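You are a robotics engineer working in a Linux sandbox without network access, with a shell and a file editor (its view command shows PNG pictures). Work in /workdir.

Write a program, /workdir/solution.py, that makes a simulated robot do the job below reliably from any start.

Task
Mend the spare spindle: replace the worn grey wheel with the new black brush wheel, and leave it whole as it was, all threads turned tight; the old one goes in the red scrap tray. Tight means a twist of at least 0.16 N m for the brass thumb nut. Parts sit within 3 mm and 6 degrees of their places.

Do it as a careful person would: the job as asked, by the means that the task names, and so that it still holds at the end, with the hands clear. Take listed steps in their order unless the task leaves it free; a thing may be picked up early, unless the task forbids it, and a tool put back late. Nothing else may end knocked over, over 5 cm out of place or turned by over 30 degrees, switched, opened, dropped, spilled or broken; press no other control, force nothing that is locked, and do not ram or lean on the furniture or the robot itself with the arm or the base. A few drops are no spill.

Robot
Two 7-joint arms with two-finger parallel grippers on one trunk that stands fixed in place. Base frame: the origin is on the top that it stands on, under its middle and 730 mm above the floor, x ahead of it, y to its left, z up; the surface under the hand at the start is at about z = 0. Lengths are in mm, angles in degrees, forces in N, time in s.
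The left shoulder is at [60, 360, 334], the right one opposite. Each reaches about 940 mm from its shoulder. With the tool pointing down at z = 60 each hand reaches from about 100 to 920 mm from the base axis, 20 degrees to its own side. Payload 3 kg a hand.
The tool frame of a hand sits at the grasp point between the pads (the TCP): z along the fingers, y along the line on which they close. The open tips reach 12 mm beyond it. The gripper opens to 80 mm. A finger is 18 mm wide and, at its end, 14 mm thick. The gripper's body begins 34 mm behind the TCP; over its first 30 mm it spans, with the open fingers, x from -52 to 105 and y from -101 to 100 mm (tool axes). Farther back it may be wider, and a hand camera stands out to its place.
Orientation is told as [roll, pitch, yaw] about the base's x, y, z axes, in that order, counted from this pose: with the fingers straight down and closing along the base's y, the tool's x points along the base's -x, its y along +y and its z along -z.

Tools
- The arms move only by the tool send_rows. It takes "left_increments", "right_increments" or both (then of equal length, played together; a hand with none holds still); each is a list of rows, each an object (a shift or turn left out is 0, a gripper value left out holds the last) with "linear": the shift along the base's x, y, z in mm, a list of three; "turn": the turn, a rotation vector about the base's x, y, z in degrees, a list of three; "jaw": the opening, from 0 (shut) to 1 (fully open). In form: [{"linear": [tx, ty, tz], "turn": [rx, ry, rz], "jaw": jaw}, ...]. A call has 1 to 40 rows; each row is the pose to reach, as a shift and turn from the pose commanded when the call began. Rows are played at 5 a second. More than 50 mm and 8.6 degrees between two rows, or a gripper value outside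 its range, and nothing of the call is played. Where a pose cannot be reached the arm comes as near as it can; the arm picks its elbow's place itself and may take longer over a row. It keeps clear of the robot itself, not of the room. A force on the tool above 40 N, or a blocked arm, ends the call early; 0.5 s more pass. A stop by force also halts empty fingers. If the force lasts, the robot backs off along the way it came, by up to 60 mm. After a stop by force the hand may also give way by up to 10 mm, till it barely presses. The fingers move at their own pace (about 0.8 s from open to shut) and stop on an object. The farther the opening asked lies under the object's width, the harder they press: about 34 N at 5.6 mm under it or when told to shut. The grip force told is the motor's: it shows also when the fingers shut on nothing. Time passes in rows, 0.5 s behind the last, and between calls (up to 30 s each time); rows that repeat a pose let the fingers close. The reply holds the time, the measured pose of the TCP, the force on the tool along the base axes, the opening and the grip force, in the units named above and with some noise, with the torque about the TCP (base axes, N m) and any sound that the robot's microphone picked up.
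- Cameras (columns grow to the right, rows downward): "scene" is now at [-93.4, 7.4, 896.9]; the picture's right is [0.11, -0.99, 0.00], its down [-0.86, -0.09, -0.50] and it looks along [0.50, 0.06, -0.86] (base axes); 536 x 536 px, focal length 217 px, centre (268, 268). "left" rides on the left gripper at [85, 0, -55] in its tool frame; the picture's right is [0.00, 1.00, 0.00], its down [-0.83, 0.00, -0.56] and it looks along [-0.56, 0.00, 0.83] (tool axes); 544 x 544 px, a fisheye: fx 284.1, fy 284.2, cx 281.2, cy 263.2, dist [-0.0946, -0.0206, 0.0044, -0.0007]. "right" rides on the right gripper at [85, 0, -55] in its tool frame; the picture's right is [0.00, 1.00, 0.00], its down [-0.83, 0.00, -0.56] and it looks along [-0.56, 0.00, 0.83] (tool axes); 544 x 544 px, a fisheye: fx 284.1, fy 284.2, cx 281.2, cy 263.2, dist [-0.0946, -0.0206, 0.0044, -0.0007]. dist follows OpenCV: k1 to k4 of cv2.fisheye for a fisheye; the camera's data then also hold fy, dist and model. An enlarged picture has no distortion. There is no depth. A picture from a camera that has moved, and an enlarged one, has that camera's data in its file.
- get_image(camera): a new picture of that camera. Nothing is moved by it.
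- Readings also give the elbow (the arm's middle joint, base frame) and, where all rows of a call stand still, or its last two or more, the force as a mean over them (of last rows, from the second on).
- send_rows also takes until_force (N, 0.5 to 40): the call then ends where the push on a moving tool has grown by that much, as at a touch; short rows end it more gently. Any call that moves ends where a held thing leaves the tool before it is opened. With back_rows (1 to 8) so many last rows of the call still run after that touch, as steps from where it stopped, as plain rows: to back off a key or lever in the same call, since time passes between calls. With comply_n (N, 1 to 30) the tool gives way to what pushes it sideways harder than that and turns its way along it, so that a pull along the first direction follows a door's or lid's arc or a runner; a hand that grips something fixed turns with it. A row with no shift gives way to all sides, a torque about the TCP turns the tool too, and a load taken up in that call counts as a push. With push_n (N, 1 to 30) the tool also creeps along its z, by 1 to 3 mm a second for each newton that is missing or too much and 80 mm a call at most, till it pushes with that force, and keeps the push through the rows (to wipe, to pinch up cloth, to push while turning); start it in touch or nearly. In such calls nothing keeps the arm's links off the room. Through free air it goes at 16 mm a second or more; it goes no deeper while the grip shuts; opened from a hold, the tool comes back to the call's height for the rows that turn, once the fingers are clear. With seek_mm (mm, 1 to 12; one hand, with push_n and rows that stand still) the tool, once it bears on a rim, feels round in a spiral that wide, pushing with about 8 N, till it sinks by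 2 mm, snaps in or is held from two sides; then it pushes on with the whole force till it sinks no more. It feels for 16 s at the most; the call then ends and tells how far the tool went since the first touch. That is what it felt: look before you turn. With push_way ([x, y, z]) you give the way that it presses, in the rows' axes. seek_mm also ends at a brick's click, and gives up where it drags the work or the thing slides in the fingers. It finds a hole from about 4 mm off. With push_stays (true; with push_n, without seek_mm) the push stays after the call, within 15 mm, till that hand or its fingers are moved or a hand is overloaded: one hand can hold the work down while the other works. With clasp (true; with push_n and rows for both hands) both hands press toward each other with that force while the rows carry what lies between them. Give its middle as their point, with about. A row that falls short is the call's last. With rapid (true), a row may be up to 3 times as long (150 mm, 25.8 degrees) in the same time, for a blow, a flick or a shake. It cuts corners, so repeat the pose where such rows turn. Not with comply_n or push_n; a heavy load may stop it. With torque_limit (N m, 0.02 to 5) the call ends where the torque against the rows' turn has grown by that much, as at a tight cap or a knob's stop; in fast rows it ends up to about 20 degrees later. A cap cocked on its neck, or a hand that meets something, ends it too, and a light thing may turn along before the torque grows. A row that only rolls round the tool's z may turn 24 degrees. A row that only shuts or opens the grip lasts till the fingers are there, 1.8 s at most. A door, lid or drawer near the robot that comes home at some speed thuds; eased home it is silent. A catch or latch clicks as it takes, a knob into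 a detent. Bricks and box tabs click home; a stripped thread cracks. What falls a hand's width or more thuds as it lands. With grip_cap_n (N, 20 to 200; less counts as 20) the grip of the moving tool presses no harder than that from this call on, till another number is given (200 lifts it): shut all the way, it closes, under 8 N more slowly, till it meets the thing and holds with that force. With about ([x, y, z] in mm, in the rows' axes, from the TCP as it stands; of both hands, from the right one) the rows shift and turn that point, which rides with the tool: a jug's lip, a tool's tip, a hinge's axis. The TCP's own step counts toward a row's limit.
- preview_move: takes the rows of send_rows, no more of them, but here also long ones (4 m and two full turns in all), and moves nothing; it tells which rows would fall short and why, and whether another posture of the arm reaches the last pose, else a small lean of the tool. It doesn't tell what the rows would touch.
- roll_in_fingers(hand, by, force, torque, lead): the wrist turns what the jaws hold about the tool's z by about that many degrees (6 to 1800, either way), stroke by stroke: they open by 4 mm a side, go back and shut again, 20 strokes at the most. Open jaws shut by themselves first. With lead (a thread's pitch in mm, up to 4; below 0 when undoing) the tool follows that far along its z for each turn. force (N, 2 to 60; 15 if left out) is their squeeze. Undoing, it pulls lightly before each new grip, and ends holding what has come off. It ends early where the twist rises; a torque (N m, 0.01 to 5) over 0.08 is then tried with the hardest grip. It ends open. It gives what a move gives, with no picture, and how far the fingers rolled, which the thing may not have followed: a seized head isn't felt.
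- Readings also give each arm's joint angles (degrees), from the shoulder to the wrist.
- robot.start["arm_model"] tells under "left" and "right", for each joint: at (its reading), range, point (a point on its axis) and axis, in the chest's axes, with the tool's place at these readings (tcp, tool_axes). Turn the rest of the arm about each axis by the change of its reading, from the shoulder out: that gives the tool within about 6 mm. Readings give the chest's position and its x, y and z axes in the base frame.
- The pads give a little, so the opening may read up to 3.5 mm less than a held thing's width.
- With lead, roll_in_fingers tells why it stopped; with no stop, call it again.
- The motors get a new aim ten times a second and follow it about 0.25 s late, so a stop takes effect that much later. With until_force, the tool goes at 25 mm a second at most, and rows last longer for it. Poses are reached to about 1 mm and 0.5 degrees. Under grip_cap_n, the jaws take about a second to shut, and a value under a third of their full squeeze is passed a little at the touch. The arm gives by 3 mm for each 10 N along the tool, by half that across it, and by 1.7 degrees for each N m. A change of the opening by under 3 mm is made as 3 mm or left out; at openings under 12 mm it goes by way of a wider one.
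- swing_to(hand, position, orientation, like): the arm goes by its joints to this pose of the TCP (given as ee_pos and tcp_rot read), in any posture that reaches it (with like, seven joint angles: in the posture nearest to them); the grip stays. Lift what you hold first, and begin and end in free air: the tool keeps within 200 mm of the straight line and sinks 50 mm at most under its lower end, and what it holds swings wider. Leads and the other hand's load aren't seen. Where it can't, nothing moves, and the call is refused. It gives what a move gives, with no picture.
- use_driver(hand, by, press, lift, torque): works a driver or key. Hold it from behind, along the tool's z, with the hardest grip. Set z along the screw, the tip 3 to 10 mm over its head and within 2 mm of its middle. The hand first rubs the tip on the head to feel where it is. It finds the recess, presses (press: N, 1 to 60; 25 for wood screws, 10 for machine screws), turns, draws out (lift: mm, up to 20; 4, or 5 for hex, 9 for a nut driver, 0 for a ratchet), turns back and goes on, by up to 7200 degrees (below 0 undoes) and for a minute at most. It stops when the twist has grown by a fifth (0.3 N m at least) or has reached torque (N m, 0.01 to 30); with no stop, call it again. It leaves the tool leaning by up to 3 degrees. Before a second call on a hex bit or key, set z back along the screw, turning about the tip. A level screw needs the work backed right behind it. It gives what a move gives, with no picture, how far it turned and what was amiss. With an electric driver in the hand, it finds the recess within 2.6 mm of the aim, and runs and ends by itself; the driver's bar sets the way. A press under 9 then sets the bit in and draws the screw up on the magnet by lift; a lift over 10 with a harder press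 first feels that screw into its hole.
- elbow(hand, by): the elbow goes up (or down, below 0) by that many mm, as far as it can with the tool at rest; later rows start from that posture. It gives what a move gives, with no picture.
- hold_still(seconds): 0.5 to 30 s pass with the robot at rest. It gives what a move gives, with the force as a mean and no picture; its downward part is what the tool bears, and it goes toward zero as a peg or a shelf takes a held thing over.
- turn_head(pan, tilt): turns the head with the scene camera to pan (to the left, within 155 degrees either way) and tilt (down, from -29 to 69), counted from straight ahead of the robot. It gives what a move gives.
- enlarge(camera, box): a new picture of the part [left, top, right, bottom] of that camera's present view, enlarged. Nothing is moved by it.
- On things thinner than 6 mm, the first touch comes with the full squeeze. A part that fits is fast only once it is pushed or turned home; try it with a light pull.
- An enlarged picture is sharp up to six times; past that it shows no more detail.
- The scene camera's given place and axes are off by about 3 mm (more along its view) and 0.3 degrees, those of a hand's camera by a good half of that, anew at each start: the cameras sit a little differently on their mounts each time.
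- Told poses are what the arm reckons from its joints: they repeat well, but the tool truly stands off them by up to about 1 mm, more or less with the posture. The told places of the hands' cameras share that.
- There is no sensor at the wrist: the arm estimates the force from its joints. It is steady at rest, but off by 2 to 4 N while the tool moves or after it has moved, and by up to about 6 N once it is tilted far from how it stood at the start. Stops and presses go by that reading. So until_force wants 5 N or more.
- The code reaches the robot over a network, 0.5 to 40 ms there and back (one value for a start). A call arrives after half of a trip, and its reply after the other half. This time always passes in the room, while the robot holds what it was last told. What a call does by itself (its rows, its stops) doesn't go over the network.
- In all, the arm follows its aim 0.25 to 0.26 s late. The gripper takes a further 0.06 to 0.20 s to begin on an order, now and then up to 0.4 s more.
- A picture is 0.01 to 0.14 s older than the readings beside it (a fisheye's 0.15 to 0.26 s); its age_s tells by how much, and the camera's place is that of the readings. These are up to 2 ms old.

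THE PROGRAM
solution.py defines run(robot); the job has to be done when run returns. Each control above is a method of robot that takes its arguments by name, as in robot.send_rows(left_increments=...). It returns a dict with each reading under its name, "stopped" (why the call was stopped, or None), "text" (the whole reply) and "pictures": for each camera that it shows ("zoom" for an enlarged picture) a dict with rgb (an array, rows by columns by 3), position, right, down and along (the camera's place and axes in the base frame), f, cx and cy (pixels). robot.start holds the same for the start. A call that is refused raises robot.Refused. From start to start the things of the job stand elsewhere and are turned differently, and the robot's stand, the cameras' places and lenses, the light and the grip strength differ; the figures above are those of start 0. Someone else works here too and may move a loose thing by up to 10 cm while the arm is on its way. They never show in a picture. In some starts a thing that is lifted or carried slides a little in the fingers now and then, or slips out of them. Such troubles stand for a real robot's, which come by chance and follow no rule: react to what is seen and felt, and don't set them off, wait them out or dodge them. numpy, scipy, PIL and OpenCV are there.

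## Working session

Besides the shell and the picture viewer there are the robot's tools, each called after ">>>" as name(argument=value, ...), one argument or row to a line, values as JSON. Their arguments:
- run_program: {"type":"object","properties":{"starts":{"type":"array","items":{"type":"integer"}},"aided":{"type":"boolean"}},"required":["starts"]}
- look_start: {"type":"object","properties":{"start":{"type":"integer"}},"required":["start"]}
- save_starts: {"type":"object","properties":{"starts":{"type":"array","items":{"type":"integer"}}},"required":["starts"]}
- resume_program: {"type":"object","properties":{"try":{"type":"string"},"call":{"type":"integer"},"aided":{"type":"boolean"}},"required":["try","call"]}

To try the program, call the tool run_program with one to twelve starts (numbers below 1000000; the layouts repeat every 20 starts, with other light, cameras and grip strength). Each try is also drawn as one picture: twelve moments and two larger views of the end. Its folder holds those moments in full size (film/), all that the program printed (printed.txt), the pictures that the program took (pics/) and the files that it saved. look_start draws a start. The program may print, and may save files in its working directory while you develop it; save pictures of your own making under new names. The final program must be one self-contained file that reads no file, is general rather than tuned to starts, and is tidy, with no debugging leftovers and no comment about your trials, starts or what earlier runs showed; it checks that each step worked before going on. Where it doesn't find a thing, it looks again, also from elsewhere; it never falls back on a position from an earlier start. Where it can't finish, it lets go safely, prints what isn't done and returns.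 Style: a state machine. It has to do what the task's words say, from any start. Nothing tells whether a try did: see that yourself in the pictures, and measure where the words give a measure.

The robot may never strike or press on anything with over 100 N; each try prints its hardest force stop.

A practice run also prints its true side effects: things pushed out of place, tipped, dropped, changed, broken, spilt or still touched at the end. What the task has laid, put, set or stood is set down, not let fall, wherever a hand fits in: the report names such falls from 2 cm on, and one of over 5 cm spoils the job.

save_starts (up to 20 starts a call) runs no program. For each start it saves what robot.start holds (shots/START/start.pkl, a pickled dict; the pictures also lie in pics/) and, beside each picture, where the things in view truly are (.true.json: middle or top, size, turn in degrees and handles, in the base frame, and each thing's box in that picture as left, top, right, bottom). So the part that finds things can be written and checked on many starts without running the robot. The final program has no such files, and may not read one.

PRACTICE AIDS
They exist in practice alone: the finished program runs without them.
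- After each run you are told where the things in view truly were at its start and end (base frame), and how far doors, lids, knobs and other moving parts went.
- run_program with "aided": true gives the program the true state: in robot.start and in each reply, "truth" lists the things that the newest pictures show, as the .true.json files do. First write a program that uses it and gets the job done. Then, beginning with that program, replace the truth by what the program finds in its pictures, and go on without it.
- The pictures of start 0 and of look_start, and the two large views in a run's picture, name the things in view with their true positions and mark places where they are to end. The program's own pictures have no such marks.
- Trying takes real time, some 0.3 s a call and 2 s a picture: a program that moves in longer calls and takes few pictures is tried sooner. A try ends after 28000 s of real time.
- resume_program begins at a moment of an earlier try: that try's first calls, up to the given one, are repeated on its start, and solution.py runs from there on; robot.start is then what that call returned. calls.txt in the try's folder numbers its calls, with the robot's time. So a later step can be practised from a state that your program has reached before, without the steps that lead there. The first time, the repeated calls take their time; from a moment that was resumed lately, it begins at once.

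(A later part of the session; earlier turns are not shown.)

```bash
cd /workdir && sed -n 621,1220p solution.py
```

```text
    return leans[rises.argmax()], rises.max()


@dataclass
class Bench:
    """What is known to be where."""
    spindle: np.ndarray = None
    tray: np.ndarray = None
    tray_yaw: float = 0.0
    leaflet: np.ndarray = None          # middle of its front foot
    leaflet_yaw: float = 0.0            # from its front to its back
    far_edge: float = None
    left_edge: float = None
    right_edge: float = None
    stack: list = field(default_factory=lambda: list(AS_FOUND))
    loose: dict = field(default_factory=dict)       # part: the middle of its top
    taken: list = field(default_factory=list)       # places where something unknown was felt
    kept: list = field(default_factory=list)        # places that a hand will need
    fallen: set = field(default_factory=set)        # loose parts that may not lie flat and the right way up
    hemmed_in: set = field(default_factory=set)     # fallen parts that the stack keeps the hands from
    false_leads: list = field(default_factory=list)     # a part, and a place where something else looks like it

    mapped = property(lambda self: self.spindle is not None)
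    middle = property(lambda self: self.spindle + [60.0, 0.0])      # of the room that the hands have

    def mark(self, part, fallen):
        self.fallen = self.fallen | {part} if fallen else self.fallen - {part}

    def top_of_stack(self):
        return seated_top(self.stack[-1]) if self.stack else SHOULDER_Z

    def perches(self):
        """The levels at which a part may come to rest on the spindle."""
        return {self.top_of_stack(), self.top_of_stack() - HUB_HEIGHT, SHAFT_TIP_Z - 2.0}

    def on_spindle(self, point):
        return length(point[:2] - self.spindle) < DISC_RADIUS + 8.0 and point[2] > SHOULDER_Z

    def on_shaft(self, top, part):
        """Whether an upright part with its top there sits where it belongs, or the nut on the shaft's tip."""
        down = top[2] < self.top_of_stack() + part.height + 7.0
        return length(top[:2] - self.spindle) < 5.0 and (down or part is NUT)

    def twin_at(self, top, part):
        """Whether another part of this one's shape is known to have its top there."""
        tops = {other: at(self.spindle, seated_top(other)) for other in self.stack} | self.loose
        return any(other is not part and other.height == part.height and length(top - place) < 15.0
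                   for other, place in tops.items())

    def settled(self, part, top, axis):
        """A part's top and axis, corrected: unless something is under it, a part that is not steep lies flat."""
        middle = top - axis * part.height / 2
        if part.reversible and axis[2] < 0.0:
            axis = -axis
        if abs(axis[2]) > 0.82 and self.off_things(at(middle, 0.0), (part,)) > part.radius - 4.0:
            floor = TRAY_FLOOR if self.beyond_tray(middle) < 0.0 else 0.0
            middle, axis = at(middle, floor + part.height / 2), UP * np.sign(axis[2])
        return middle + axis * part.height / 2, axis

    def beyond_tray(self, points):
        """How far points lie outside the tray's walls, seen from above."""
        offset = at(points[..., :2] - self.tray, 0.0)
        return np.abs(offset @ heading(self.tray_yaw + np.array([0.0, 90.0])).T).max(-1) - TRAY_HALF

    def in_tray(self, top, part):
        """Whether a part with its top there lies flat on the tray's floor."""
        return self.beyond_tray(top) < 4.0 - part.radius and top[2] < TRAY_FLOOR + part.height + 6.0

    def off_spindle(self, points):
        gaps = [off_post(points, self.spindle, radius, seated_top(part) - upper)
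                for part in self.stack for radius, _, upper, _ in part.bodies[:2]]
        return np.minimum.reduce(gaps + [off_box(points, self.spindle, 0.0, PLATE_HALF, PLATE_HEIGHT),
                                         off_post(points, self.spindle, FLANGE.hub, SHOULDER_Z),
                                         off_post(points, self.spindle, SHAFT_RADIUS, SHAFT_TIP_Z)])

    def off_tray(self, points):
        return beyond(np.abs(self.beyond_tray(points) + 2.0) - 2.0, points[..., 2] - TRAY_HEIGHT)

    def off_leaflet(self, points):
        if self.leaflet is None:
            return np.full(points.shape[:-1], np.inf)
        back = heading(self.leaflet_yaw)
        box = off_box(points, self.leaflet + back[:2] * LEAFLET_DEPTH / 2, self.leaflet_yaw,
                      (LEAFLET_DEPTH / 2, LEAFLET_HALF), LEAFLET_HEIGHT)
        face = (LEAFLET_SLANT * UP - LEAFLET_HEIGHT * back) / np.hypot(LEAFLET_SLANT, LEAFLET_HEIGHT)
        return np.maximum(box, (points - at(self.leaflet, 0.0)) @ face)

    def off_room(self, points):
        """Distance from the walls, the next bench and the leaflet."""
        walls = np.minimum(self.far_edge - points[..., 0], points[..., 1] - self.right_edge) - 10.0
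        return np.minimum.reduce([walls, beyond(self.left_edge - points[..., 1], points[..., 2] - LEAFLET_HEIGHT),
                                  self.off_leaflet(points)])

    def off_things(self, points, but=()):
        """Distance from the spindle, the tray and the loose parts, but for those that are named."""
        gaps = [off_post(points, top[:2], part.radius, max(top[2], 20.0))
                for part, top in self.loose.items() if part not in but]
        gaps += [off_post(points, xy, DISC_RADIUS, TRAY_HEIGHT) for xy in self.taken]
        gaps += [off(points) for name, off in (('spindle', self.off_spindle), ('tray', self.off_tray))
                 if name not in but]
        return np.minimum.reduce(gaps + [np.full(points.shape[:-1], np.inf)])


@dataclass
class Stance:
    """A hand over the table."""
    side: str
    azimuth: float
    lean: float
    place: np.ndarray       # of the TCP, from CARRY_Z up
    joints: np.ndarray
    ease: float = 1.0
    jaw: float = 1.0        # where room is scarce: the opening, and the way from the part to the grip
    shift: np.ndarray = 0.0


class Planner:
    """Rates moves by their ease: 0 is touching or at a joint's stop, 1 is comfortable."""

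    EASY_ANGLE, EASY_GAP = 14.0, 25.0
    BEST_EASE, FAIR_EASE, LEAST_EASE = 1.6, 0.4, 0.15
    MAST = [(75.0, 0.0, 150.0), (25.0, 0.0, np.inf)]        # radius, bottom, top
    ARM_BASE = [(100.0, 0.0, 140.0), (82.0, 0.0, 460.0), (125.0, 240.0, 440.0)]
    EYE = np.array([85.0, 0.0, -55.0])                      # a hand's camera in the tool frame
    EYE_AXES = np.array([[-0.56, 0.0, 0.83], [-0.83, 0.0, -0.56]])      # along, and down toward the fingers

    def __init__(self, start, bench):
        chest = np.array(start['chest position'])
        self.arms = {side: Arm(start['arm_model'][side], chest) for side in ('left', 'right')}
        self.bench = bench
        self.other_arm = {side: self.arms[other].balls(Arm.REST[None])[0]
                          for side, other in (('left', 'right'), ('right', 'left'))}

    def off_body(self, points, mast=MAST):
        posts = [(np.zeros(2), mast)] + [(arm.shoulder, self.ARM_BASE) for arm in self.arms.values()]
        return np.minimum.reduce([off_post(points, xy, radius, top, bottom)
                                  for xy, shape in posts for radius, bottom, top in shape])

    def sight_gap(self, eyes, points, but=()):
        """By how much the lines from the eyes to these points miss the known things."""
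        eyes, points = np.broadcast_arrays(eyes, points)
        way = points + np.multiply.outer(np.linspace(0.0, 0.8, 24) ** 2, eyes - points)
        gaps = [self.bench.off_leaflet(way), self.bench.off_things(way, but), self.off_body(way, self.MAST[:1])]
        return np.min(gaps, (0, 1))

    def sight(self, places, azimuths, lean, point, part):
        """The ways from a part to the camera of a hand at CARRY_Z; zero where that has no free view of it."""
        tool = tool_axes(azimuths, lean)
        eyes = at(places, CARRY_Z) + tool @ self.EYE
        ways = (eyes - point) / length(eyes - point)[..., None]
        along, down = (-(ways * (tool @ axis)).sum(-1) for axis in self.EYE_AXES)
        holder = 'spindle' if self.bench.on_spindle(point) else 'tray'
        free = self.sight_gap(eyes, point + 35.0 * ways, (part, holder)) > 5.0
        return ways * (free & (along > 0.88) & (down < 0.2))[..., None]

    def ease(self, side, joints, but=(), load=0.0):
        """Of postures. The hand may come near the things named in but; load is the radius of what it holds."""
        arm, bench = self.arms[side], self.bench
        balls = arm.balls(joints)
        other = (cdist(balls.reshape(-1, 3), self.other_arm[side]) - arm.radii).min(1)
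        things = bench.off_things(balls, but)
        if 'fingers' in but:
            things[:, :4] = np.inf
        gap = np.minimum.reduce([bench.off_room(balls), things, self.off_body(balls), other.reshape(balls.shape[:2])])
        gap = np.minimum((gap - arm.radii).min(1), bench.off_room(balls[:, :4].mean(1)) - load)
        return np.minimum(np.minimum(arm.margin(joints) / self.EASY_ANGLE, gap / self.EASY_GAP), self.BEST_EASE)

    def trace(self, side, joints, path, but=(), load=0.0):
        """Follows poses (positions, tool axes) from these joint angles: their ease, and the last angles."""
        ease = np.inf
        for position, tool in path:
            joints, miss = self.arms[side].solve(joints, position, tool, 4)
            ease = np.minimum(ease, np.minimum(self.ease(side, joints, but, load), 2.0 - miss / 3.0))
        return ease, joints

    def swings(self, side, starts, ends, load):
        """Ease of swings that go straight by the joints. The tool must not stray far or sink."""
        starts, ends = np.broadcast_arrays(starts, ends)
        joints = (starts[:, None] + np.linspace(0.0, 1.0, 20)[:, None] * (ends - starts)[:, None]).reshape(-1, 7)
        tcp = self.arms[side].forward(joints)[0].reshape(len(starts), -1, 3)
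        stray = length(tcp - np.linspace(tcp[:, 0], tcp[:, -1], tcp.shape[1], axis=1)).max(1)
        sink = np.minimum(tcp[:, 0, 2], tcp[:, -1, 2]) - tcp[..., 2].min(1)
        ease = self.ease(side, joints, load=load).reshape(len(starts), -1).min(1)
        return np.where((stray < 175.0) & (sink < 38.0) & (tcp[..., 2].min(1) > SWING_Z - 38.0), ease, -np.inf)

    def route(self, side, start, goal, load=0.0):
        """Postures to swing through, the goal last, so that the arm clears the room. None if there are none."""
        need = min(1.0, *self.ease(side, np.array([start, goal]), load=load)) - 0.1
        if self.swings(side, start[None], goal, load)[0] > need:
            return [goal]
        dice = np.random.default_rng(0)
        vias = dice.dirichlet((1.5, 1.5, 1.0), 250) @ np.array([start, goal, Arm.REST])
        vias += dice.normal(0.0, 12.0, vias.shape)
        vias = vias[self.ease(side, vias, load=load) > 1.0]
        first, last = self.swings(side, start, vias, load) > need, self.swings(side, vias, goal, load) > need
        way = np.abs(vias - start).max(1), np.abs(vias - goal).max(1)
        if (first & last).any():
            return [vias[np.where(first & last, way[0] + way[1], np.inf).argmin()], goal]
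        pairs = np.array(list(itertools.product(vias[first][:15], vias[last][:15]))).reshape(-1, 2, 7)
        clear = pairs[self.swings(side, pairs[:, 0], pairs[:, 1], load) > need] if len(pairs) else []
        return [*clear[0], goal] if len(clear) else None

    def stances(self, sides, xy, z, leans, but=(), near=None, turn=0.0):
        """Ways to come down on xy as far as z and to turn there, the best first, with the joints at SWING_Z.

        Of ways that are alike in ease, those with joint angles near the given ones come first. Beside a shoulder,
        the hand may come in from farther out.
        """
        azimuth, swivel = (a.ravel() for a in np.meshgrid(np.arange(-180.0, 180.0, 10.0), [-35.0, 0.0, 35.0, 70.0]))
        outward = min((xy[:2] - arm.shoulder for arm in self.arms.values()), key=length)
        asides = [np.zeros(2)]
        if length(outward) < 300.0 and 'spindle' not in but and z < CARRY_Z - HOVER:
            asides += [60.0 * (outward / length(outward) + [ahead, 0.0]) for ahead in (0.0, 1.0)]
        found = []
        for side, lean, aside in itertools.product(sides, leans, asides):
            place, tool, depth = grip_place(xy, azimuth, lean), tool_axes(azimuth, lean), max(z, lowest_grip(lean))
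            low = self.arms[side].postures(at(place, depth), tool, swivel)
            rise = [at(place, depth), *np.linspace(at(place, depth + HOVER), at(place + aside, CARRY_Z), 4),
                    at(place + aside, SWING_Z)]
            ease, high = self.trace(side, low, [(position, tool) for position in rise], but)
            if turn:
                sweep = [(rise[0], tool_axes(azimuth + angle, lean)) for angle in np.linspace(0.0, turn, 10)]
                ease = np.minimum(ease, self.trace(side, low, sweep, but)[0])
            cost = np.abs(swivel) / 300.0 + (length(aside) + (0.0 if near is None else length(high - near))) / 400.0
            found += [(ease[i] - cost[i], Stance(side, azimuth[i], lean, place[i] + aside, high[i], ease[i]))
                      for i in np.flatnonzero(ease > self.LEAST_EASE)]
        return ranked(found)

    def finger_room(self, part, point, stance):
        """How far the fingers, opened as the stance says, stay from other things on their way down to these points."""
        pad = 40.0 * stance.jaw
        finger = itertools.product((-9.0, 0.0, 9.0), (pad, pad + 14.0), (12.0, 0.0, -15.0, -30.0))
        fingers = np.array([(x, way * y, z) for x, y, z in finger for way in (-1, 1)])
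        swept = fingers @ tool_axes(stance.azimuth, stance.lean).T + np.linspace(0.0, 150.0, 11)[:, None, None] * UP
        grips = at(grip_place(point, stance.azimuth, stance.lean), np.maximum(point[:, 2], lowest_grip(stance.lean)))
        return self.bench.off_things(grips[:, None, None] + swept, (part,)).min((1, 2))

    def rightings(self, part, point, axis):
        """Stances for gripping a fallen part, first those that let another lean stand it upright."""
        found = []
        for stance in self.stances(self.arms, point, point[2] + 5.0, LEANS, (part, 'fingers')):
            cant = axis @ tool_axes(stance.azimuth, stance.lean)
            askew = abs(cant[1])
            if part.disc_colour and (askew > 0.45 or cant[2] > -0.7):
                continue
            span = part.hub * np.sqrt(1.0 - askew ** 2) + (part.height - part.hub_height / 2) * askew
            stance.jaw = min(1.0, (span + 5.0) / 40.0)
            shifts = np.array([ahead * heading(stance.azimuth) + up * UP for ahead in (0, -5, 5) for up in (0, 5, 10)])
            room = self.finger_room(part, point + shifts, stance)
            merit = np.where(room > -1.0, np.minimum(room, 4.0) / 4.0 - length(shifts) / 15.0, -np.inf)
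            stance.shift = shifts[merit.argmax()]
            gain = min(righting(part, cant)[1], 0.85) - axis[2]
            handy = min(stance.ease, 0.8) + 0.4 * (stance.side == 'left') - abs(stance.joints[2]) / 300.0
< truncated lines 254-303 >
        costs -= np.minimum(room, 130.0 if part in bench.fallen else 60.0) / 80.0
        return places[np.argsort(costs)], np.sort(costs)

    def parkings(self, stance, part):
        """Places and azimuths to which a held part can be carried and set down, the best first."""
        places, costs = self.free_places(part)
        index, turn = (a.ravel() for a in np.meshgrid(range(min(len(places), 110)), np.arange(-120.0, 121.0, 30.0)))
        ease = self.carries(stance, part, places[index], stance.azimuth + turn, part.height + part.grip)
        order = np.argsort(costs[index] + np.abs(turn) / 400.0 - np.minimum(ease, 1.2))
        return [(places[index[i]], stance.azimuth + turn[i]) for i in order if ease[i] > self.LEAST_EASE]


# ---------------------------------------------------------------------------- moving

class Link:
    """Calls the robot and keeps its newest readings."""

    def __init__(self, robot):
        self.robot, self.readings = robot, dict(robot.start)

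    def call(self, name, **arguments):
        try:
            reply = getattr(self.robot, name)(**arguments)
        except self.robot.Refused as refusal:
            raise Trouble(f'{name} was refused ({refusal})') from refusal
        self.readings.update(reply)
        return reply

    def picture(self, camera, box=None):
        if box is None:
            return self.call('get_image', camera=camera)['pictures'][camera]
        return self.call('enlarge', camera=camera, box=box)['pictures']['zoom']


class Hand:
    """One hand and its camera. Its commanded pose is a place (aim), an azimuth and a lean."""

    ROW_TURN, ROW_ROLL, MOST_ROWS = 8.0, 23.0, 40
    FREE_STEP, CARRY_STEP, SLIDE_STEP, TOUCH_STEP = 40.0, 25.0, 5.0, 1.5

    def __init__(self, link, side, arm):
        self.link, self.side, self.arm = link, side, arm
        self.held = None
        self.firm = True                # the held part sits squarely in the fingers
        self.cant = -UP                 # its axis in the tool frame
        self.azimuth = self.lean = 0.0
        self.skew = np.eye(3)           # how the tool is turned from what azimuth and lean say
        self.take_stock()
        self.way_out = None             # where it has to pass CARRY_Z on its way up
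        self.lens = link.robot.start['pictures'][side]
        view = View(self.lens)
        self.mount = (view.position - self.position) @ self.tool, view.axes @ self.tool
        self.camera_shift = np.zeros(3)

    def reading(self, name):
        return np.array(self.link.readings[f'{self.side}_{name}'], float)

    position = property(lambda self: self.reading('ee_pos'))
    joints = property(lambda self: self.reading('joint angles'))
    width = property(lambda self: float(self.reading('width')))
    resting = property(lambda self: np.abs(self.joints - Arm.REST).max() < 25.0 and self.position[2] > 600.0)
    square = property(lambda self: np.allclose(self.skew, np.eye(3)))
    pose = property(lambda self: np.r_[self.aim, self.azimuth, self.lean])
    stance = property(lambda self: Stance(self.side, self.azimuth, self.lean, self.aim[:2], self.joints))

    @property
    def tool(self):
        return Rotation.from_euler('xyz', self.reading('tcp_rot'), degrees=True).as_matrix() @ FINGERS_DOWN

    def axes(self, pose):
        return tool_axes(pose[3], pose[4]) @ self.skew

    def take_stock(self):
        """Takes the measured pose as the commanded one, as the robot does after a stop."""
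        self.aim, self.aim_tool = self.position, self.tool
        self.azimuth += wrapped(bearing(np.cross(UP, self.tool[:, 1])) - self.azimuth)
        if length(turn_between(self.tool, self.axes(self.pose))) > self.ROW_TURN:
            self.skew = tool_axes(self.azimuth, self.lean).T @ self.tool

    def adopt(self, stance):
        """Counts azimuth and lean as the stance does, in which the hand stands."""
        self.azimuth, self.lean, self.skew = stance.azimuth, stance.lean, np.eye(3)

    def place_for(self, xy, z):
        """Where the TCP stands to hold a hub at xy."""
        return at(grip_place(xy, self.azimuth, self.lean), z)

    def grips(self, part):
        return -4.0 < self.width - 2.0 * part.hub < 2.5 if self.firm else self.width > 5.0

    def check_hold(self, reply):
        if self.held and ('left the tool' in (reply['stopped'] or '') or not self.grips(self.held)):
            part, self.held = self.held, None
            self.take_stock()
            raise Trouble(f'the {part.name} slipped out')

    def path(self, targets, step, turn=ROW_TURN):
        """Poses, a step apart, along straight lines through the targets: places, with or without azimuth and lean."""
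        poses = [self.pose]
        for target in targets:
            goal = np.hstack([np.r_[target], poses[-1][len(np.r_[target]):]])
            change = goal - poses[-1]
            count = np.ceil(max(length(change[:3]) / step, length(change[3:]) / turn, 1e-6))
            poses += list(np.linspace(poses[-1], goal, int(count) + 1)[1:])
        return poses[1:]

    def play(self, poses, jaw=None, **options):
        """Plays the poses, and tells why the robot stopped short of the last, if it did."""
        if length(turn_between(self.aim_tool, self.axes(self.pose))) > 0.5:
            poses = [self.pose] + poses
        for first in range(0, len(poses), self.MOST_ROWS):
            batch, start = poses[first:first + self.MOST_ROWS], self.aim
            rows = [{'linear': (pose[:3] - start).tolist(), **({} if jaw is None else {'jaw': jaw}),
                     'turn': turn_between(self.aim_tool, self.axes(pose)).tolist()} for pose in batch]
            reply = self.link.call('send_rows', **{f'{self.side}_increments': rows}, **options)
            self.aim, (self.azimuth, self.lean) = batch[-1][:3], batch[-1][3:]
            self.aim_tool = self.axes(batch[-1])
            self.check_hold(reply)
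            if reply['stopped']:
                if 'as far along as the tool got' in reply['stopped']:
                    way = (self.aim - start) / length(self.aim - start)
                    self.aim = start + way * ((self.position - start) @ way)
                else:
                    self.take_stock()
                return reply['stopped']
            if 'push_n' in options:
                self.aim = at(self.aim, self.position[2])
            if length(self.position - self.aim) > 7.0 or length(turn_between(self.tool, self.aim_tool)) > 4.0:
                self.take_stock()
                raise Trouble(f'the {self.side} hand fell short of its pose')
        return None

    def can_follow(self, *targets):
        """Whether the robot agrees to go through these targets, which keep the lean."""
        rows = [{'linear': (pose[:3] - self.aim).tolist(), 'turn': [0.0, 0.0, float(pose[3] - self.azimuth)]}
                for pose in self.path(targets, 120.0, 30.0)]
        reply = self.link.call('preview_move', **{f'{self.side}_increments': rows})
        return not any('fall short' in name for name in reply)

    def travel(self, *targets, jaw=None):
        """Goes through free air."""
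        stopped = self.play(self.path(targets, self.CARRY_STEP if self.held else self.FREE_STEP), jaw)
        if stopped:
            raise Trouble(f'the {self.side} hand was stopped on its way ({stopped})')
        self.aim = self.aim + 0.3 * (self.position - self.aim)

    def rise(self, z=CARRY_Z):
        """Goes up clear of whatever it is at."""
        way = []
        if self.way_out is not None and self.aim[2] < CARRY_Z - HOVER:
            way += [at(self.aim, max(self.aim[2], min(self.aim[2] + HOVER, 110.0))), at(self.way_out, CARRY_Z)]
        self.way_out = None
        last = way[-1] if way else self.aim
        if last[2] < z - 1.0:
            way.append(at(last, z))
        if way:
            self.travel(*way)

    def feel_to(self, z, force, step):
        """Goes straight up or down, unless it meets this force. Tells whether it got there."""
        return not self.play(self.path([at(self.aim, z)], step), until_force=force)

    def lower_to(self, z):
        """Goes down, the last of the way slowly, till it is there or touches something. Tells where it got."""
        if self.feel_to(z + 4.0, 8.0, self.SLIDE_STEP):
            self.feel_to(z, 6.0, self.TOUCH_STEP)
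        return self.position[2]

    def slide(self, z):
        """Goes up or down the shaft, and tries a little aside where it catches. Tells whether it got there."""
        middle, back = self.aim, 1.5 * np.sign(self.aim[2] - z)
        for aside, way in zip(np.linspace(0.6, 1.6, 8), itertools.count(0.0, 135.0)):
            if self.feel_to(z, 14.0, self.SLIDE_STEP):
                return True
            self.play(self.path([at(middle + aside * heading(way), self.aim[2] + back)], self.SLIDE_STEP))
        self.play(self.path([at(middle, self.aim[2])], self.SLIDE_STEP))
        return False

    def roll(self, angle, rise=0.0, pivot=None, turn=ROW_ROLL, **options):
        """Turns the upright tool round its own axis or round an upright one at the pivot."""
        poses = self.path([(self.aim + rise * UP, self.azimuth + angle)], self.FREE_STEP, turn)
        if pivot is not None:
            arm = at(self.aim, 0.0) - at(pivot, 0.0)
            for pose in poses:
                pose[:3] += about_up(pose[3] - self.azimuth) @ arm - arm
        return self.play(poses, **options)

    def set_jaw(self, jaw):
        if jaw > 0.0:
            self.held = None
        self.play([self.pose] * 2, jaw)

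    def shut_on(self, part, axis=None):
        """Shuts the fingers on the hub of a part that lies flat, or anyhow on one that lies with this axis."""
        self.firm, self.cant = axis is None, self.tool.T @ (UP if axis is None else axis)
        self.set_jaw(0.0)
        if not self.grips(part):
            raise Trouble(f'the fingers missed the {part.name}')

    def swing(self, joints):
        """Goes by the joints to a posture. Tells whether it got there."""
        position, tool = (value[0] for value in self.arm.forward(joints[None])[:2])
        angles = Rotation.from_matrix(tool @ FINGERS_DOWN).as_euler('xyz', degrees=True)
        reply = self.link.call('swing_to', hand=self.side, position=position.tolist(), orientation=angles.tolist(),
                               like=joints.tolist())
        self.take_stock()
        self.skew = tool_axes(self.azimuth, self.lean).T @ self.tool
        self.check_hold(reply)
        if reply['stopped'] or length(self.position - position) > 7.0:
            return False
        self.aim, self.aim_tool = position, tool
        return True

    def look(self, centre, half=None):
        """A view with the hand's camera: the whole, or enlarged on a level square round a point."""
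        self.check_hold(self.link.call('hold_still', seconds=0.5))
        right, down, along = self.mount[1] @ self.tool.T
        shift = self.tool @ self.camera_shift
        whole = View({**self.lens, 'position': self.position + self.tool @ self.mount[0],
                      'right': right, 'down': down, 'along': along}, shift)
        return View(self.link.picture(self.side, half and whole.box_round(centre, half)), shift)


# ---------------------------------------------------------------------------- the job

class Job:
    """The state machine. Each state is a method that does one step, checks it, and returns the next state.

    The usual way: survey, sight_shaft, lay_out; undo_nut or take_off, then lift_off and park for each part, but scrap
    for the worn wheel; pick_up and put_on for each part, but start_nut for the nut; tighten, inspect.
    A step that goes wrong leads to recover. A part that is lost is dealt with by search, examine and fetch.
    """

    SURE, GAUGED = 0.45, 0.55       # least scores of a thing spotted and of a top gauged
    MOST_TROUBLES, MOST_STEPS = 7, 200
    STROKE, TWIST, AJAR = 270.0, 0.3, 0.65

    def __init__(self, robot):
        self.link, self.bench = Link(robot), Bench()
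        self.planner = Planner(robot.start, self.bench)
        self.hands = {side: Hand(self.link, side, arm) for side, arm in self.planner.arms.items()}
        self.main = self.hand = self.hands['left']
        self.part = None                # the part that is being dealt with
        self.lie = None                 # of that part, if it has fallen: where to grip it, and its axis
        self.stance = {}                # at the spindle, by lean
        self.axis = {}                  # the shaft's, as the main hand sees it, by lean
        self.surveyed = self.laid_out = self.scrapped = self.tight = self.inspected = False
        self.troubles = Counter()
        self.setbacks = 0               # how often the present step has gone wrong

    def run(self):
        state = self.choose
        for _ in range(self.MOST_STEPS):
            step = state, self.part
            self.setbacks = self.troubles[step]
            try:
                state = state()
            except (Trouble, ValueError, LookupError, cv2.error) as trouble:
                print(f'{state.__name__}: {trouble}')
                self.troubles[step] += 1
                hopeless = isinstance(trouble, DeadEnd) or self.troubles[step] > self.MOST_TROUBLES
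                state = None if hopeless else self.recover
            if state is None:
                break
        self.finish()

    def choose(self):
        """Picks the next step from what is where."""
        bench, stack, hand = self.bench, self.bench.stack, self.hand
        if hand.held is GREY and self.surveyed and hand.firm:
            return self.scrap
        if hand.held:
            due = self.scrapped and not bench.hemmed_in and stack + [hand.held] == MENDED[:len(stack) + 1]
            if not (due and hand is self.main and hand.lean == hand.held.lean and hand.firm):
                return self.park
            return self.start_nut if hand.held is NUT else self.put_on
        if not self.surveyed:
            return self.survey
        if not self.axis:
            return self.sight_shaft
        for part in [BLACK] + AS_FOUND:
            unsure = part not in bench.loose or part in bench.fallen
            if unsure and part not in stack and not (stack and part in bench.hemmed_in):
                self.part = part
                return self.examine if part in bench.loose else self.search
        if not self.laid_out and BLACK not in bench.hemmed_in:
            self.part = BLACK
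            return self.lay_out
        if stack != MENDED[:len(stack)] or bench.hemmed_in:
            self.part = stack[-1]
            return self.undo_nut if self.part is NUT else self.take_off
        if stack != MENDED or not self.scrapped:
            self.part = MENDED[len(stack)] if self.scrapped else GREY
            return self.pick_up
        if not self.tight:
            return self.tighten
        return None if self.inspected else self.inspect
```

```bash
cd /workdir && sed -n 1221,1560p solution.py
```

```text
    # ---- getting about

    def swing(self, hand, goal):
        """Swings a hand to a posture by a clear route. Tells whether it got there."""
        hand.rise()
        if hand.aim[2] < SWING_Z - 5.0 and self.bench.mapped and not hand.can_follow(at(hand.aim, SWING_Z)):
            hand.travel(at((hand.aim[:2] + self.bench.middle) / 2, hand.aim[2]))
        hand.rise(SWING_Z)
        load = hand.held.radius if hand.held else 0.0
        route = self.planner.route(hand.side, hand.joints, goal, load) if self.bench.mapped else [goal]
        for posture in route or []:
            before, held = hand.joints, hand.held
            try:
                if not hand.swing(posture):
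                    hand.swing(before)
                    return False
            except Trouble:
                if hand.held is not held:
                    raise
                return False
        return bool(route)

    def rest_arms(self, but=None):
        """Takes the arms out of each other's way, and out of the head camera's view of the table."""
        for hand in self.hands.values():
            if hand is not but and not hand.resting and not self.swing(hand, Arm.REST):
                hand.travel(at(0.8 * hand.aim[:2] + 0.2 * hand.arm.shoulder + [30.0, 0.0], hand.aim[2] + 80.0))
                if not self.swing(hand, Arm.REST):
                    raise Trouble(f'the {hand.side} arm does not get to its rest')

    def stand(self, stances, xy, z):
        """Takes up the first stance from which the robot agrees to come down to z, and waits at CARRY_Z."""
        first = 3 * self.setbacks % max(1, len(stances))
        stances = stances[first:] + stances[:first]
        for stance in stances[:3] + stances[3:33:3]:
            hand = self.hands[stance.side]
            self.rest_arms(but=hand)
            self.hand = hand
            if self.swing(hand, stance.joints):
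                hand.adopt(stance)
                low = hand.place_for(xy, max(z, lowest_grip(stance.lean)))
                way = [at(stance.place, CARRY_Z), at(low, min(z + HOVER, CARRY_Z)), low]
                if hand.can_follow(*way):
                    hand.travel(way[0], jaw=None if hand.held else 1.0)
                    return stance
        self.rest_arms()
        raise Trouble('no stance reaches the place')

    def stand_at_spindle(self, lean):
        """Brings the main hand over the shaft, in the same stance each time for a lean."""
        low = seated_top(BLACK) + BLACK.grip if lean else NUT_TOP_Z + NUT.grip
        stances = [self.stance[lean]] if lean in self.stance else self.planner.stances(
            ['left'], self.bench.spindle, low, [lean], ('spindle',), turn=0.0 if lean else self.STROKE)
        self.stance[lean] = self.stand(stances, self.axis.get(lean, self.bench.spindle), low)

    def stand_to_see(self, point, part):
        """Brings a hand to where its camera has a free view of a point. Tells whether there is such a stance."""
        for share in (0.0, 0.25, 0.5):
            place = point[:2] + share * (self.bench.middle - point[:2])
            stances = [stance for stance in self.planner.stances(self.hands, place, CARRY_Z, [LEAN / 2])
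                       if self.planner.sight(stance.place, stance.azimuth, stance.lean, point, part).any()]
            if stances:
                self.stand(stances, place, CARRY_Z)
                return True
        return False

    def carry_to(self, options, z):
        """Goes to the first (place, azimuth) at which the robot agrees to lower the hand to z and to raise it."""
        hand = self.hand
        for place, azimuth in itertools.islice(options, 12 if hand.square else 0):
            goal = grip_place(place, azimuth, hand.lean)
            if hand.can_follow((at(goal, CARRY_Z), azimuth), at(goal, z), at(goal, SWING_Z)):
                hand.travel((at(goal, CARRY_Z), azimuth))
                return place
        return None

    def carry_to_free_place(self, lean, later_leans):
        """Brings the held part, at this lean, over a place where the main hand can take it at one of the others."""
        hand, part = self.hand, self.hand.held
        z = max(part.height + part.grip, lowest_grip(lean))

        def handy(xy):
            if part is GREY or (hand is self.main and lean in later_leans):
                return True
            stances = self.main_stances(part, at(xy, part.height), later_leans)
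            return sum(stance.ease > 1.5 * Planner.FAIR_EASE for stance in stances) > 2

        if lean == hand.lean:
            options = self.planner.parkings(hand.stance, part)
            options = options[:3] + options[3::max(5, len(options) // 40)]
            place = self.carry_to((option for option in options if handy(option[0])), z)
            if place is not None:
                return place
        for place in self.planner.free_places(part)[0][3 * self.setbacks::2]:
            stances = self.planner.stances([hand.side], place, z, [lean], (part,), hand.joints)
            if len(stances) > 2 and handy(place):
                hand.way_out = self.stand(stances, place, z).place
                hand.travel(hand.place_for(place, z + 2.0 * HOVER))
                return place
        return None

    def way_to_spindle(self, stance, part):
        """For carrying a part over the shaft, with the hand facing as it has to: the best azimuth and its ease."""
        facing = self.stance[part.lean].azimuth + self.STROKE * (part is NUT)
        azimuths = stance.azimuth + wrapped(facing - stance.azimuth) + np.array([0.0, -360.0, 360.0])
        ease = self.planner.carries(stance, part, np.tile(self.axis[part.lean], (3, 1)), azimuths,
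                                    seated_top(part) + part.grip, ('spindle',))
        return azimuths[ease.argmax()], ease.max()

    def main_stances(self, part, top, leans):
        """Stances in which the main hand takes a loose part with ease, the best first."""
        stances = self.planner.stances(['left'], top, top[2] + part.grip, leans, (part,),
                                       self.stance[part.lean].joints)
        return [stance for stance in stances if stance.ease > Planner.FAIR_EASE]

    def grasp(self, point, axis=None):
        """Comes down on a loose part from just over it, takes it and lifts it a little."""
        hand, part = self.hand, self.part
        z = max(point[2], lowest_grip(hand.lean))
        self.bench.mark(part, fallen=True)
        hand.travel(hand.place_for(point, z + (25.0 if axis is None else HOVER)))
        if hand.lower_to(z) > z + (3.0 if axis is None else 7.0):
            raise Trouble(f'the fingers met something beside the {part.name}')
        hand.shut_on(part, axis)
        hand.held, top = part, self.bench.loose.pop(part)
        if not hand.slide(hand.aim[2] + 25.0):
            hand.set_jaw(1.0)
            self.bench.loose[part] = top
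            raise Trouble(f'the {part.name} is caught')
        self.bench.mark(part, fallen=not hand.firm)

    def set_down(self, floor):
        """Lowers the held part till it stands, lets go and rises. Tells whether it got down to the floor."""
        hand, part = self.hand, self.hand.held
        z = floor + (max(part.height + part.grip, lowest_grip(hand.lean)) if hand.firm else lowest_grip(hand.lean))
        slack = 13.0 if hand.firm else part.radius + 10.0
        hand.travel(at(hand.aim, z + max(HOVER, slack + 15.0)))
        down = hand.lower_to(z - 0.5) < z + slack
        if down:
            hand.set_jaw(1.0)
        hand.rise()
        return down

    # ---- looking

    def gauge(self, part, guess, reach, rises=(0.0,), bore=True):
        """Looks closely at a part's top: the view and the top's middle, or None for that."""
        view = self.hand.look(guess, part.hub + reach + 6.0)
        share, top = gauge_top(view, part, guess, reach, rises, bore)
        return view, top if share > self.GAUGED else None

    def gauge_nut(self):
        """The height of the top of the nut on its thread."""
        _, top = self.gauge(NUT, at(self.axis[NUT.lean], NUT_TOP_Z), 5.0, np.arange(-2.0, 13.0, 2.0))
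        if top is None or length(top[:2] - self.axis[NUT.lean]) > 4.0:
            raise Trouble('the nut is not seen on the shaft')
        return top[2]

    def overviews(self):
        """The whole table as each camera sees it while the arms rest. After a setback the head looks another way."""
        self.rest_arms()
        self.link.call('turn_head', pan=(0.0, 15.0, -15.0)[self.setbacks % 3], tilt=66.0)
        self.link.call('hold_still', seconds=0.5)
        return {camera: View(self.link.picture(camera)) for camera in ('scene', 'right', 'left')}

    def tiles(self, overviews):
        """Enlarged pieces of the overviews, each with its centre and reach."""
        for (camera, whole), y in itertools.product(overviews.items(), (-130.0, 260.0, -480.0)):
            centre = np.array([330.0, y, 0.0])
            yield View(self.link.picture(camera, whole.box_round(centre, 300.0))), centre, 400.0

    def search_views(self):
        """Views of the table, each with its centre and reach: under the hand, from above, then piece by piece."""
        bench = self.bench
        if not self.hand.resting and not bench.false_leads:
            here = at(self.hand.aim, 0.0)
            yield self.hand.look(here, 180.0), here, 150.0
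        yield from self.tiles(self.overviews())
        for index, x in enumerate((240.0, 480.0)):
            for y in np.linspace(bench.left_edge - 130.0, bench.right_edge + 130.0, 5)[::(-1) ** index]:
                centre = np.array([x, y, 0.0])
                if self.stand_to_see(centre, self.part):
                    yield self.hand.look(centre, 230.0), centre, 220.0

    def vacant(self, part, view, but=()):
        """A test of the points at which this view would show nothing known, so that the part may be there."""
        bench = self.bench
        others = [top for other, top in bench.loose.items() if other is not part]
        others += [place for other, place in bench.false_leads if other is part]

        def test(points):
            return np.all([bench.off_room(at(points, 0.0)) > -10.0,
                           self.planner.sight_gap(view.position, points, (part, *but)) > 3.0]
                          + [length(points[..., :2] - place[:2]) > 25.0 for place in others], 0)

        return test

    def spot_flat(self, part, view, centre, reach, floors=(0.0,), but=('tray',)):
        """Notes where a part lies, if the view shows it flat within reach of the centre, at one of these levels."""
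        vacant = self.vacant(part, view, but)
        score, top = max((spot_part(view, part, at(centre, floor + part.height), reach, vacant) for floor in floors),
                         key=lambda entry: entry[0] - 0.002 * entry[1][2])
        if score > self.SURE:
            self.bench.loose[part] = top
        return score > self.SURE

    def spot_anyhow(self, part, view, centre, reach):
        """Notes where a part seems to lie, if the view shows a patch like it within reach of the centre."""
        bench, vacant = self.bench, self.vacant(part, view)

        def bare(points):
            return vacant(points) & (bench.beyond_tray(points) > 4.0) & (bench.off_leaflet(points) > 15.0)

        score, middle = spot_patch(view, part, at(centre, part.radius / 2), reach, bare)
        if score > self.SURE:
            bench.loose[part] = middle
        return score > self.SURE

    def see_loose(self, part, reach=130.0):
        """Looks for a part round the place where it was last known. Tells how far from there it is."""
        known = self.bench.loose.pop(part)
        view, floor = self.hand.look(known, reach + 30.0), known[2] - part.height
        if not self.spot_flat(part, view, known, reach, {0.0, floor}):
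            raise Trouble(f'the {part.name} is not where it was')
        return length(self.bench.loose[part] - known)

    def see_tray(self):
        """Looks for the tray round the place where it was last known. Tells how far from there it is."""
        known = at(self.bench.tray, TRAY_HEIGHT - 5.0)
        score, tray, yaw = spot_tray(self.hand.look(known), known, 130.0)
        if score < 0.35:
            self.surveyed = False
            raise Trouble('the scrap tray is not where it was')
        self.bench.tray, self.bench.tray_yaw = tray[:2], yaw
        return length(tray - known)

    def spot_on_spindle(self, part):
        """Notes where a part is, if a look at the spindle shows it back on its seat or lying on top."""
        bench = self.bench
        self.stand_at_spindle(part.lean)
        seat = at(self.axis[part.lean], bench.top_of_stack())
        view, top = self.gauge(part, seat + part.height * UP, 4.0, (0.0, 3.0, 6.0), bore=False)
        if part is not NUT and top is not None and self.vacant(part, view, ('spindle',))(top):
            bench.stack.append(part)
            return True
        return self.spot_flat(part, self.hand.look(seat, 90.0), seat, 55.0, bench.perches(), ('spindle',))

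    def look_round(self, part):
        """Looks closely at a loose part from three sides, for its top and its axis."""
        bench, point = self.bench, self.bench.loose[part]
        if not self.stand_to_see(point, part):
            raise Trouble(f'no hand gets a view of the {part.name}')
        if bench.on_spindle(point):
            floors = bench.perches()
        else:
            shot = self.hand.look(point, part.radius + 130.0), point, 110.0
            if self.spot_anyhow(part, *shot) or self.spot_flat(part, *shot):
                point = bench.loose[part]
            point, floors = at(point, part.radius / 2), (0.0, PLATE_HEIGHT)
        views = [self.hand.look(point, part.radius + 40.0)]
        for _ in range(2):
            eyes = [view.position for view in views]
            self.carry_to(self.planner.lookouts(self.hand.stance, part, point, eyes), CARRY_Z)
            views.append(self.hand.look(point, part.radius + 40.0))
        score, top, axis = fit_pose(views, part, point, floors)
        if score < part.clear_rim or bench.twin_at(top, part):
            raise Trouble(f'that is not the {part.name}')
        return top, axis

    # ---- states that find things

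    def survey(self):
        """Finds the table, the leaflet, the tray, the spindle and the new wheel, with all three cameras."""
        bench, overviews = self.bench, self.overviews()
        views = list(overviews.values())
        bench.far_edge, bench.left_edge, bench.right_edge = edges = spot_edges(views)
        if edges[0] < 400.0 or edges[1] - edges[2] < 600.0:
            raise Trouble('the table is not seen')
        bench.leaflet, bench.leaflet_yaw = spot_leaflet(views, edges)
        score, tray, yaw = best_of(spot_tray(view, at(TABLE_MIDDLE, TRAY_HEIGHT / 2), 700.0) for view in views)
        if score < self.SURE:
            raise Trouble('the scrap tray is not seen')
        bench.tray, bench.tray_yaw = tray[:2], yaw
        if not self.axis:
            tiles = list(self.tiles(overviews))
            score, top = best_of(spot_spindle(*tile, lambda points: bench.off_room(at(points, 0.0)) > 30.0)
                                 for tile in tiles)
            if score < self.SURE:
                raise Trouble('the spindle is not seen')
            bench.spindle, self.stance = top[:2], {}
            for tile in tiles:
                if self.spot_flat(BLACK, *tile):
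                    break
        self.surveyed = True
        return self.choose

    def sight_shaft(self):
        """Looks at the nut from several sides, for the shaft's axis and for the camera's place on the hand."""
        hand, bench = self.main, self.bench
        hand.camera_shift, self.surveyed = np.zeros(3), False
        self.stand_at_spindle(NUT.lean)
        view, top = self.gauge(NUT, at(bench.spindle, NUT_TOP_Z), 28.0, (-4.0, 0.0, 4.0))
        if top is None:
            raise Trouble('the nut is not seen')
        bench.spindle = along_ray(view, top, NUT_TOP_Z)[:2]
        sightings = []
        for height, turn in ((60.0, 0.0), (60.0, 180.0), (18.0, 0.0), (18.0, -180.0)):
            if turn:
                hand.roll(turn)
            else:
                hand.travel(at(bench.spindle, NUT_TOP_Z + height))
            view, top = self.gauge(NUT, at(bench.spindle, NUT_TOP_Z), 16.0, (-6.0, -3.0, 0.0, 3.0, 6.0))
            if top is None:
                raise Trouble('the nut is not seen')
            sightings.append((view, hand.tool, top))
        bench.spindle, hand.camera_shift = sight_axis(sightings)
        self.stand_at_spindle(LEAN)
        hand.travel(hand.place_for(bench.spindle, NUT_TOP_Z + 20.0))
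        view, top = self.gauge(NUT, at(bench.spindle, NUT_TOP_Z), 6.0)
        if top is None or length(top - at(bench.spindle, NUT_TOP_Z)) > 4.0:
            raise Trouble('the views of the nut disagree')
        self.axis = {NUT.lean: bench.spindle, LEAN: along_ray(view, top, NUT_TOP_Z)[:2]}
        self.surveyed = True
        return self.choose

    def lay_out(self):
        """Sees to it that the main hand can take the new wheel, and keeps the room for that free."""
        top = self.bench.loose[BLACK]
        stances = self.main_stances(BLACK, top, [BLACK.lean])
        if not stances:
            return self.pick_up
        azimuth = stances[0].azimuth
        self.bench.kept = [top - 75.0 * heading(azimuth) + side * heading(azimuth + 90.0) for side in (-55.0, 55.0)]
        self.laid_out = True
        return self.choose

    # ---- states that take the spindle apart

    def undo_nut(self):
```

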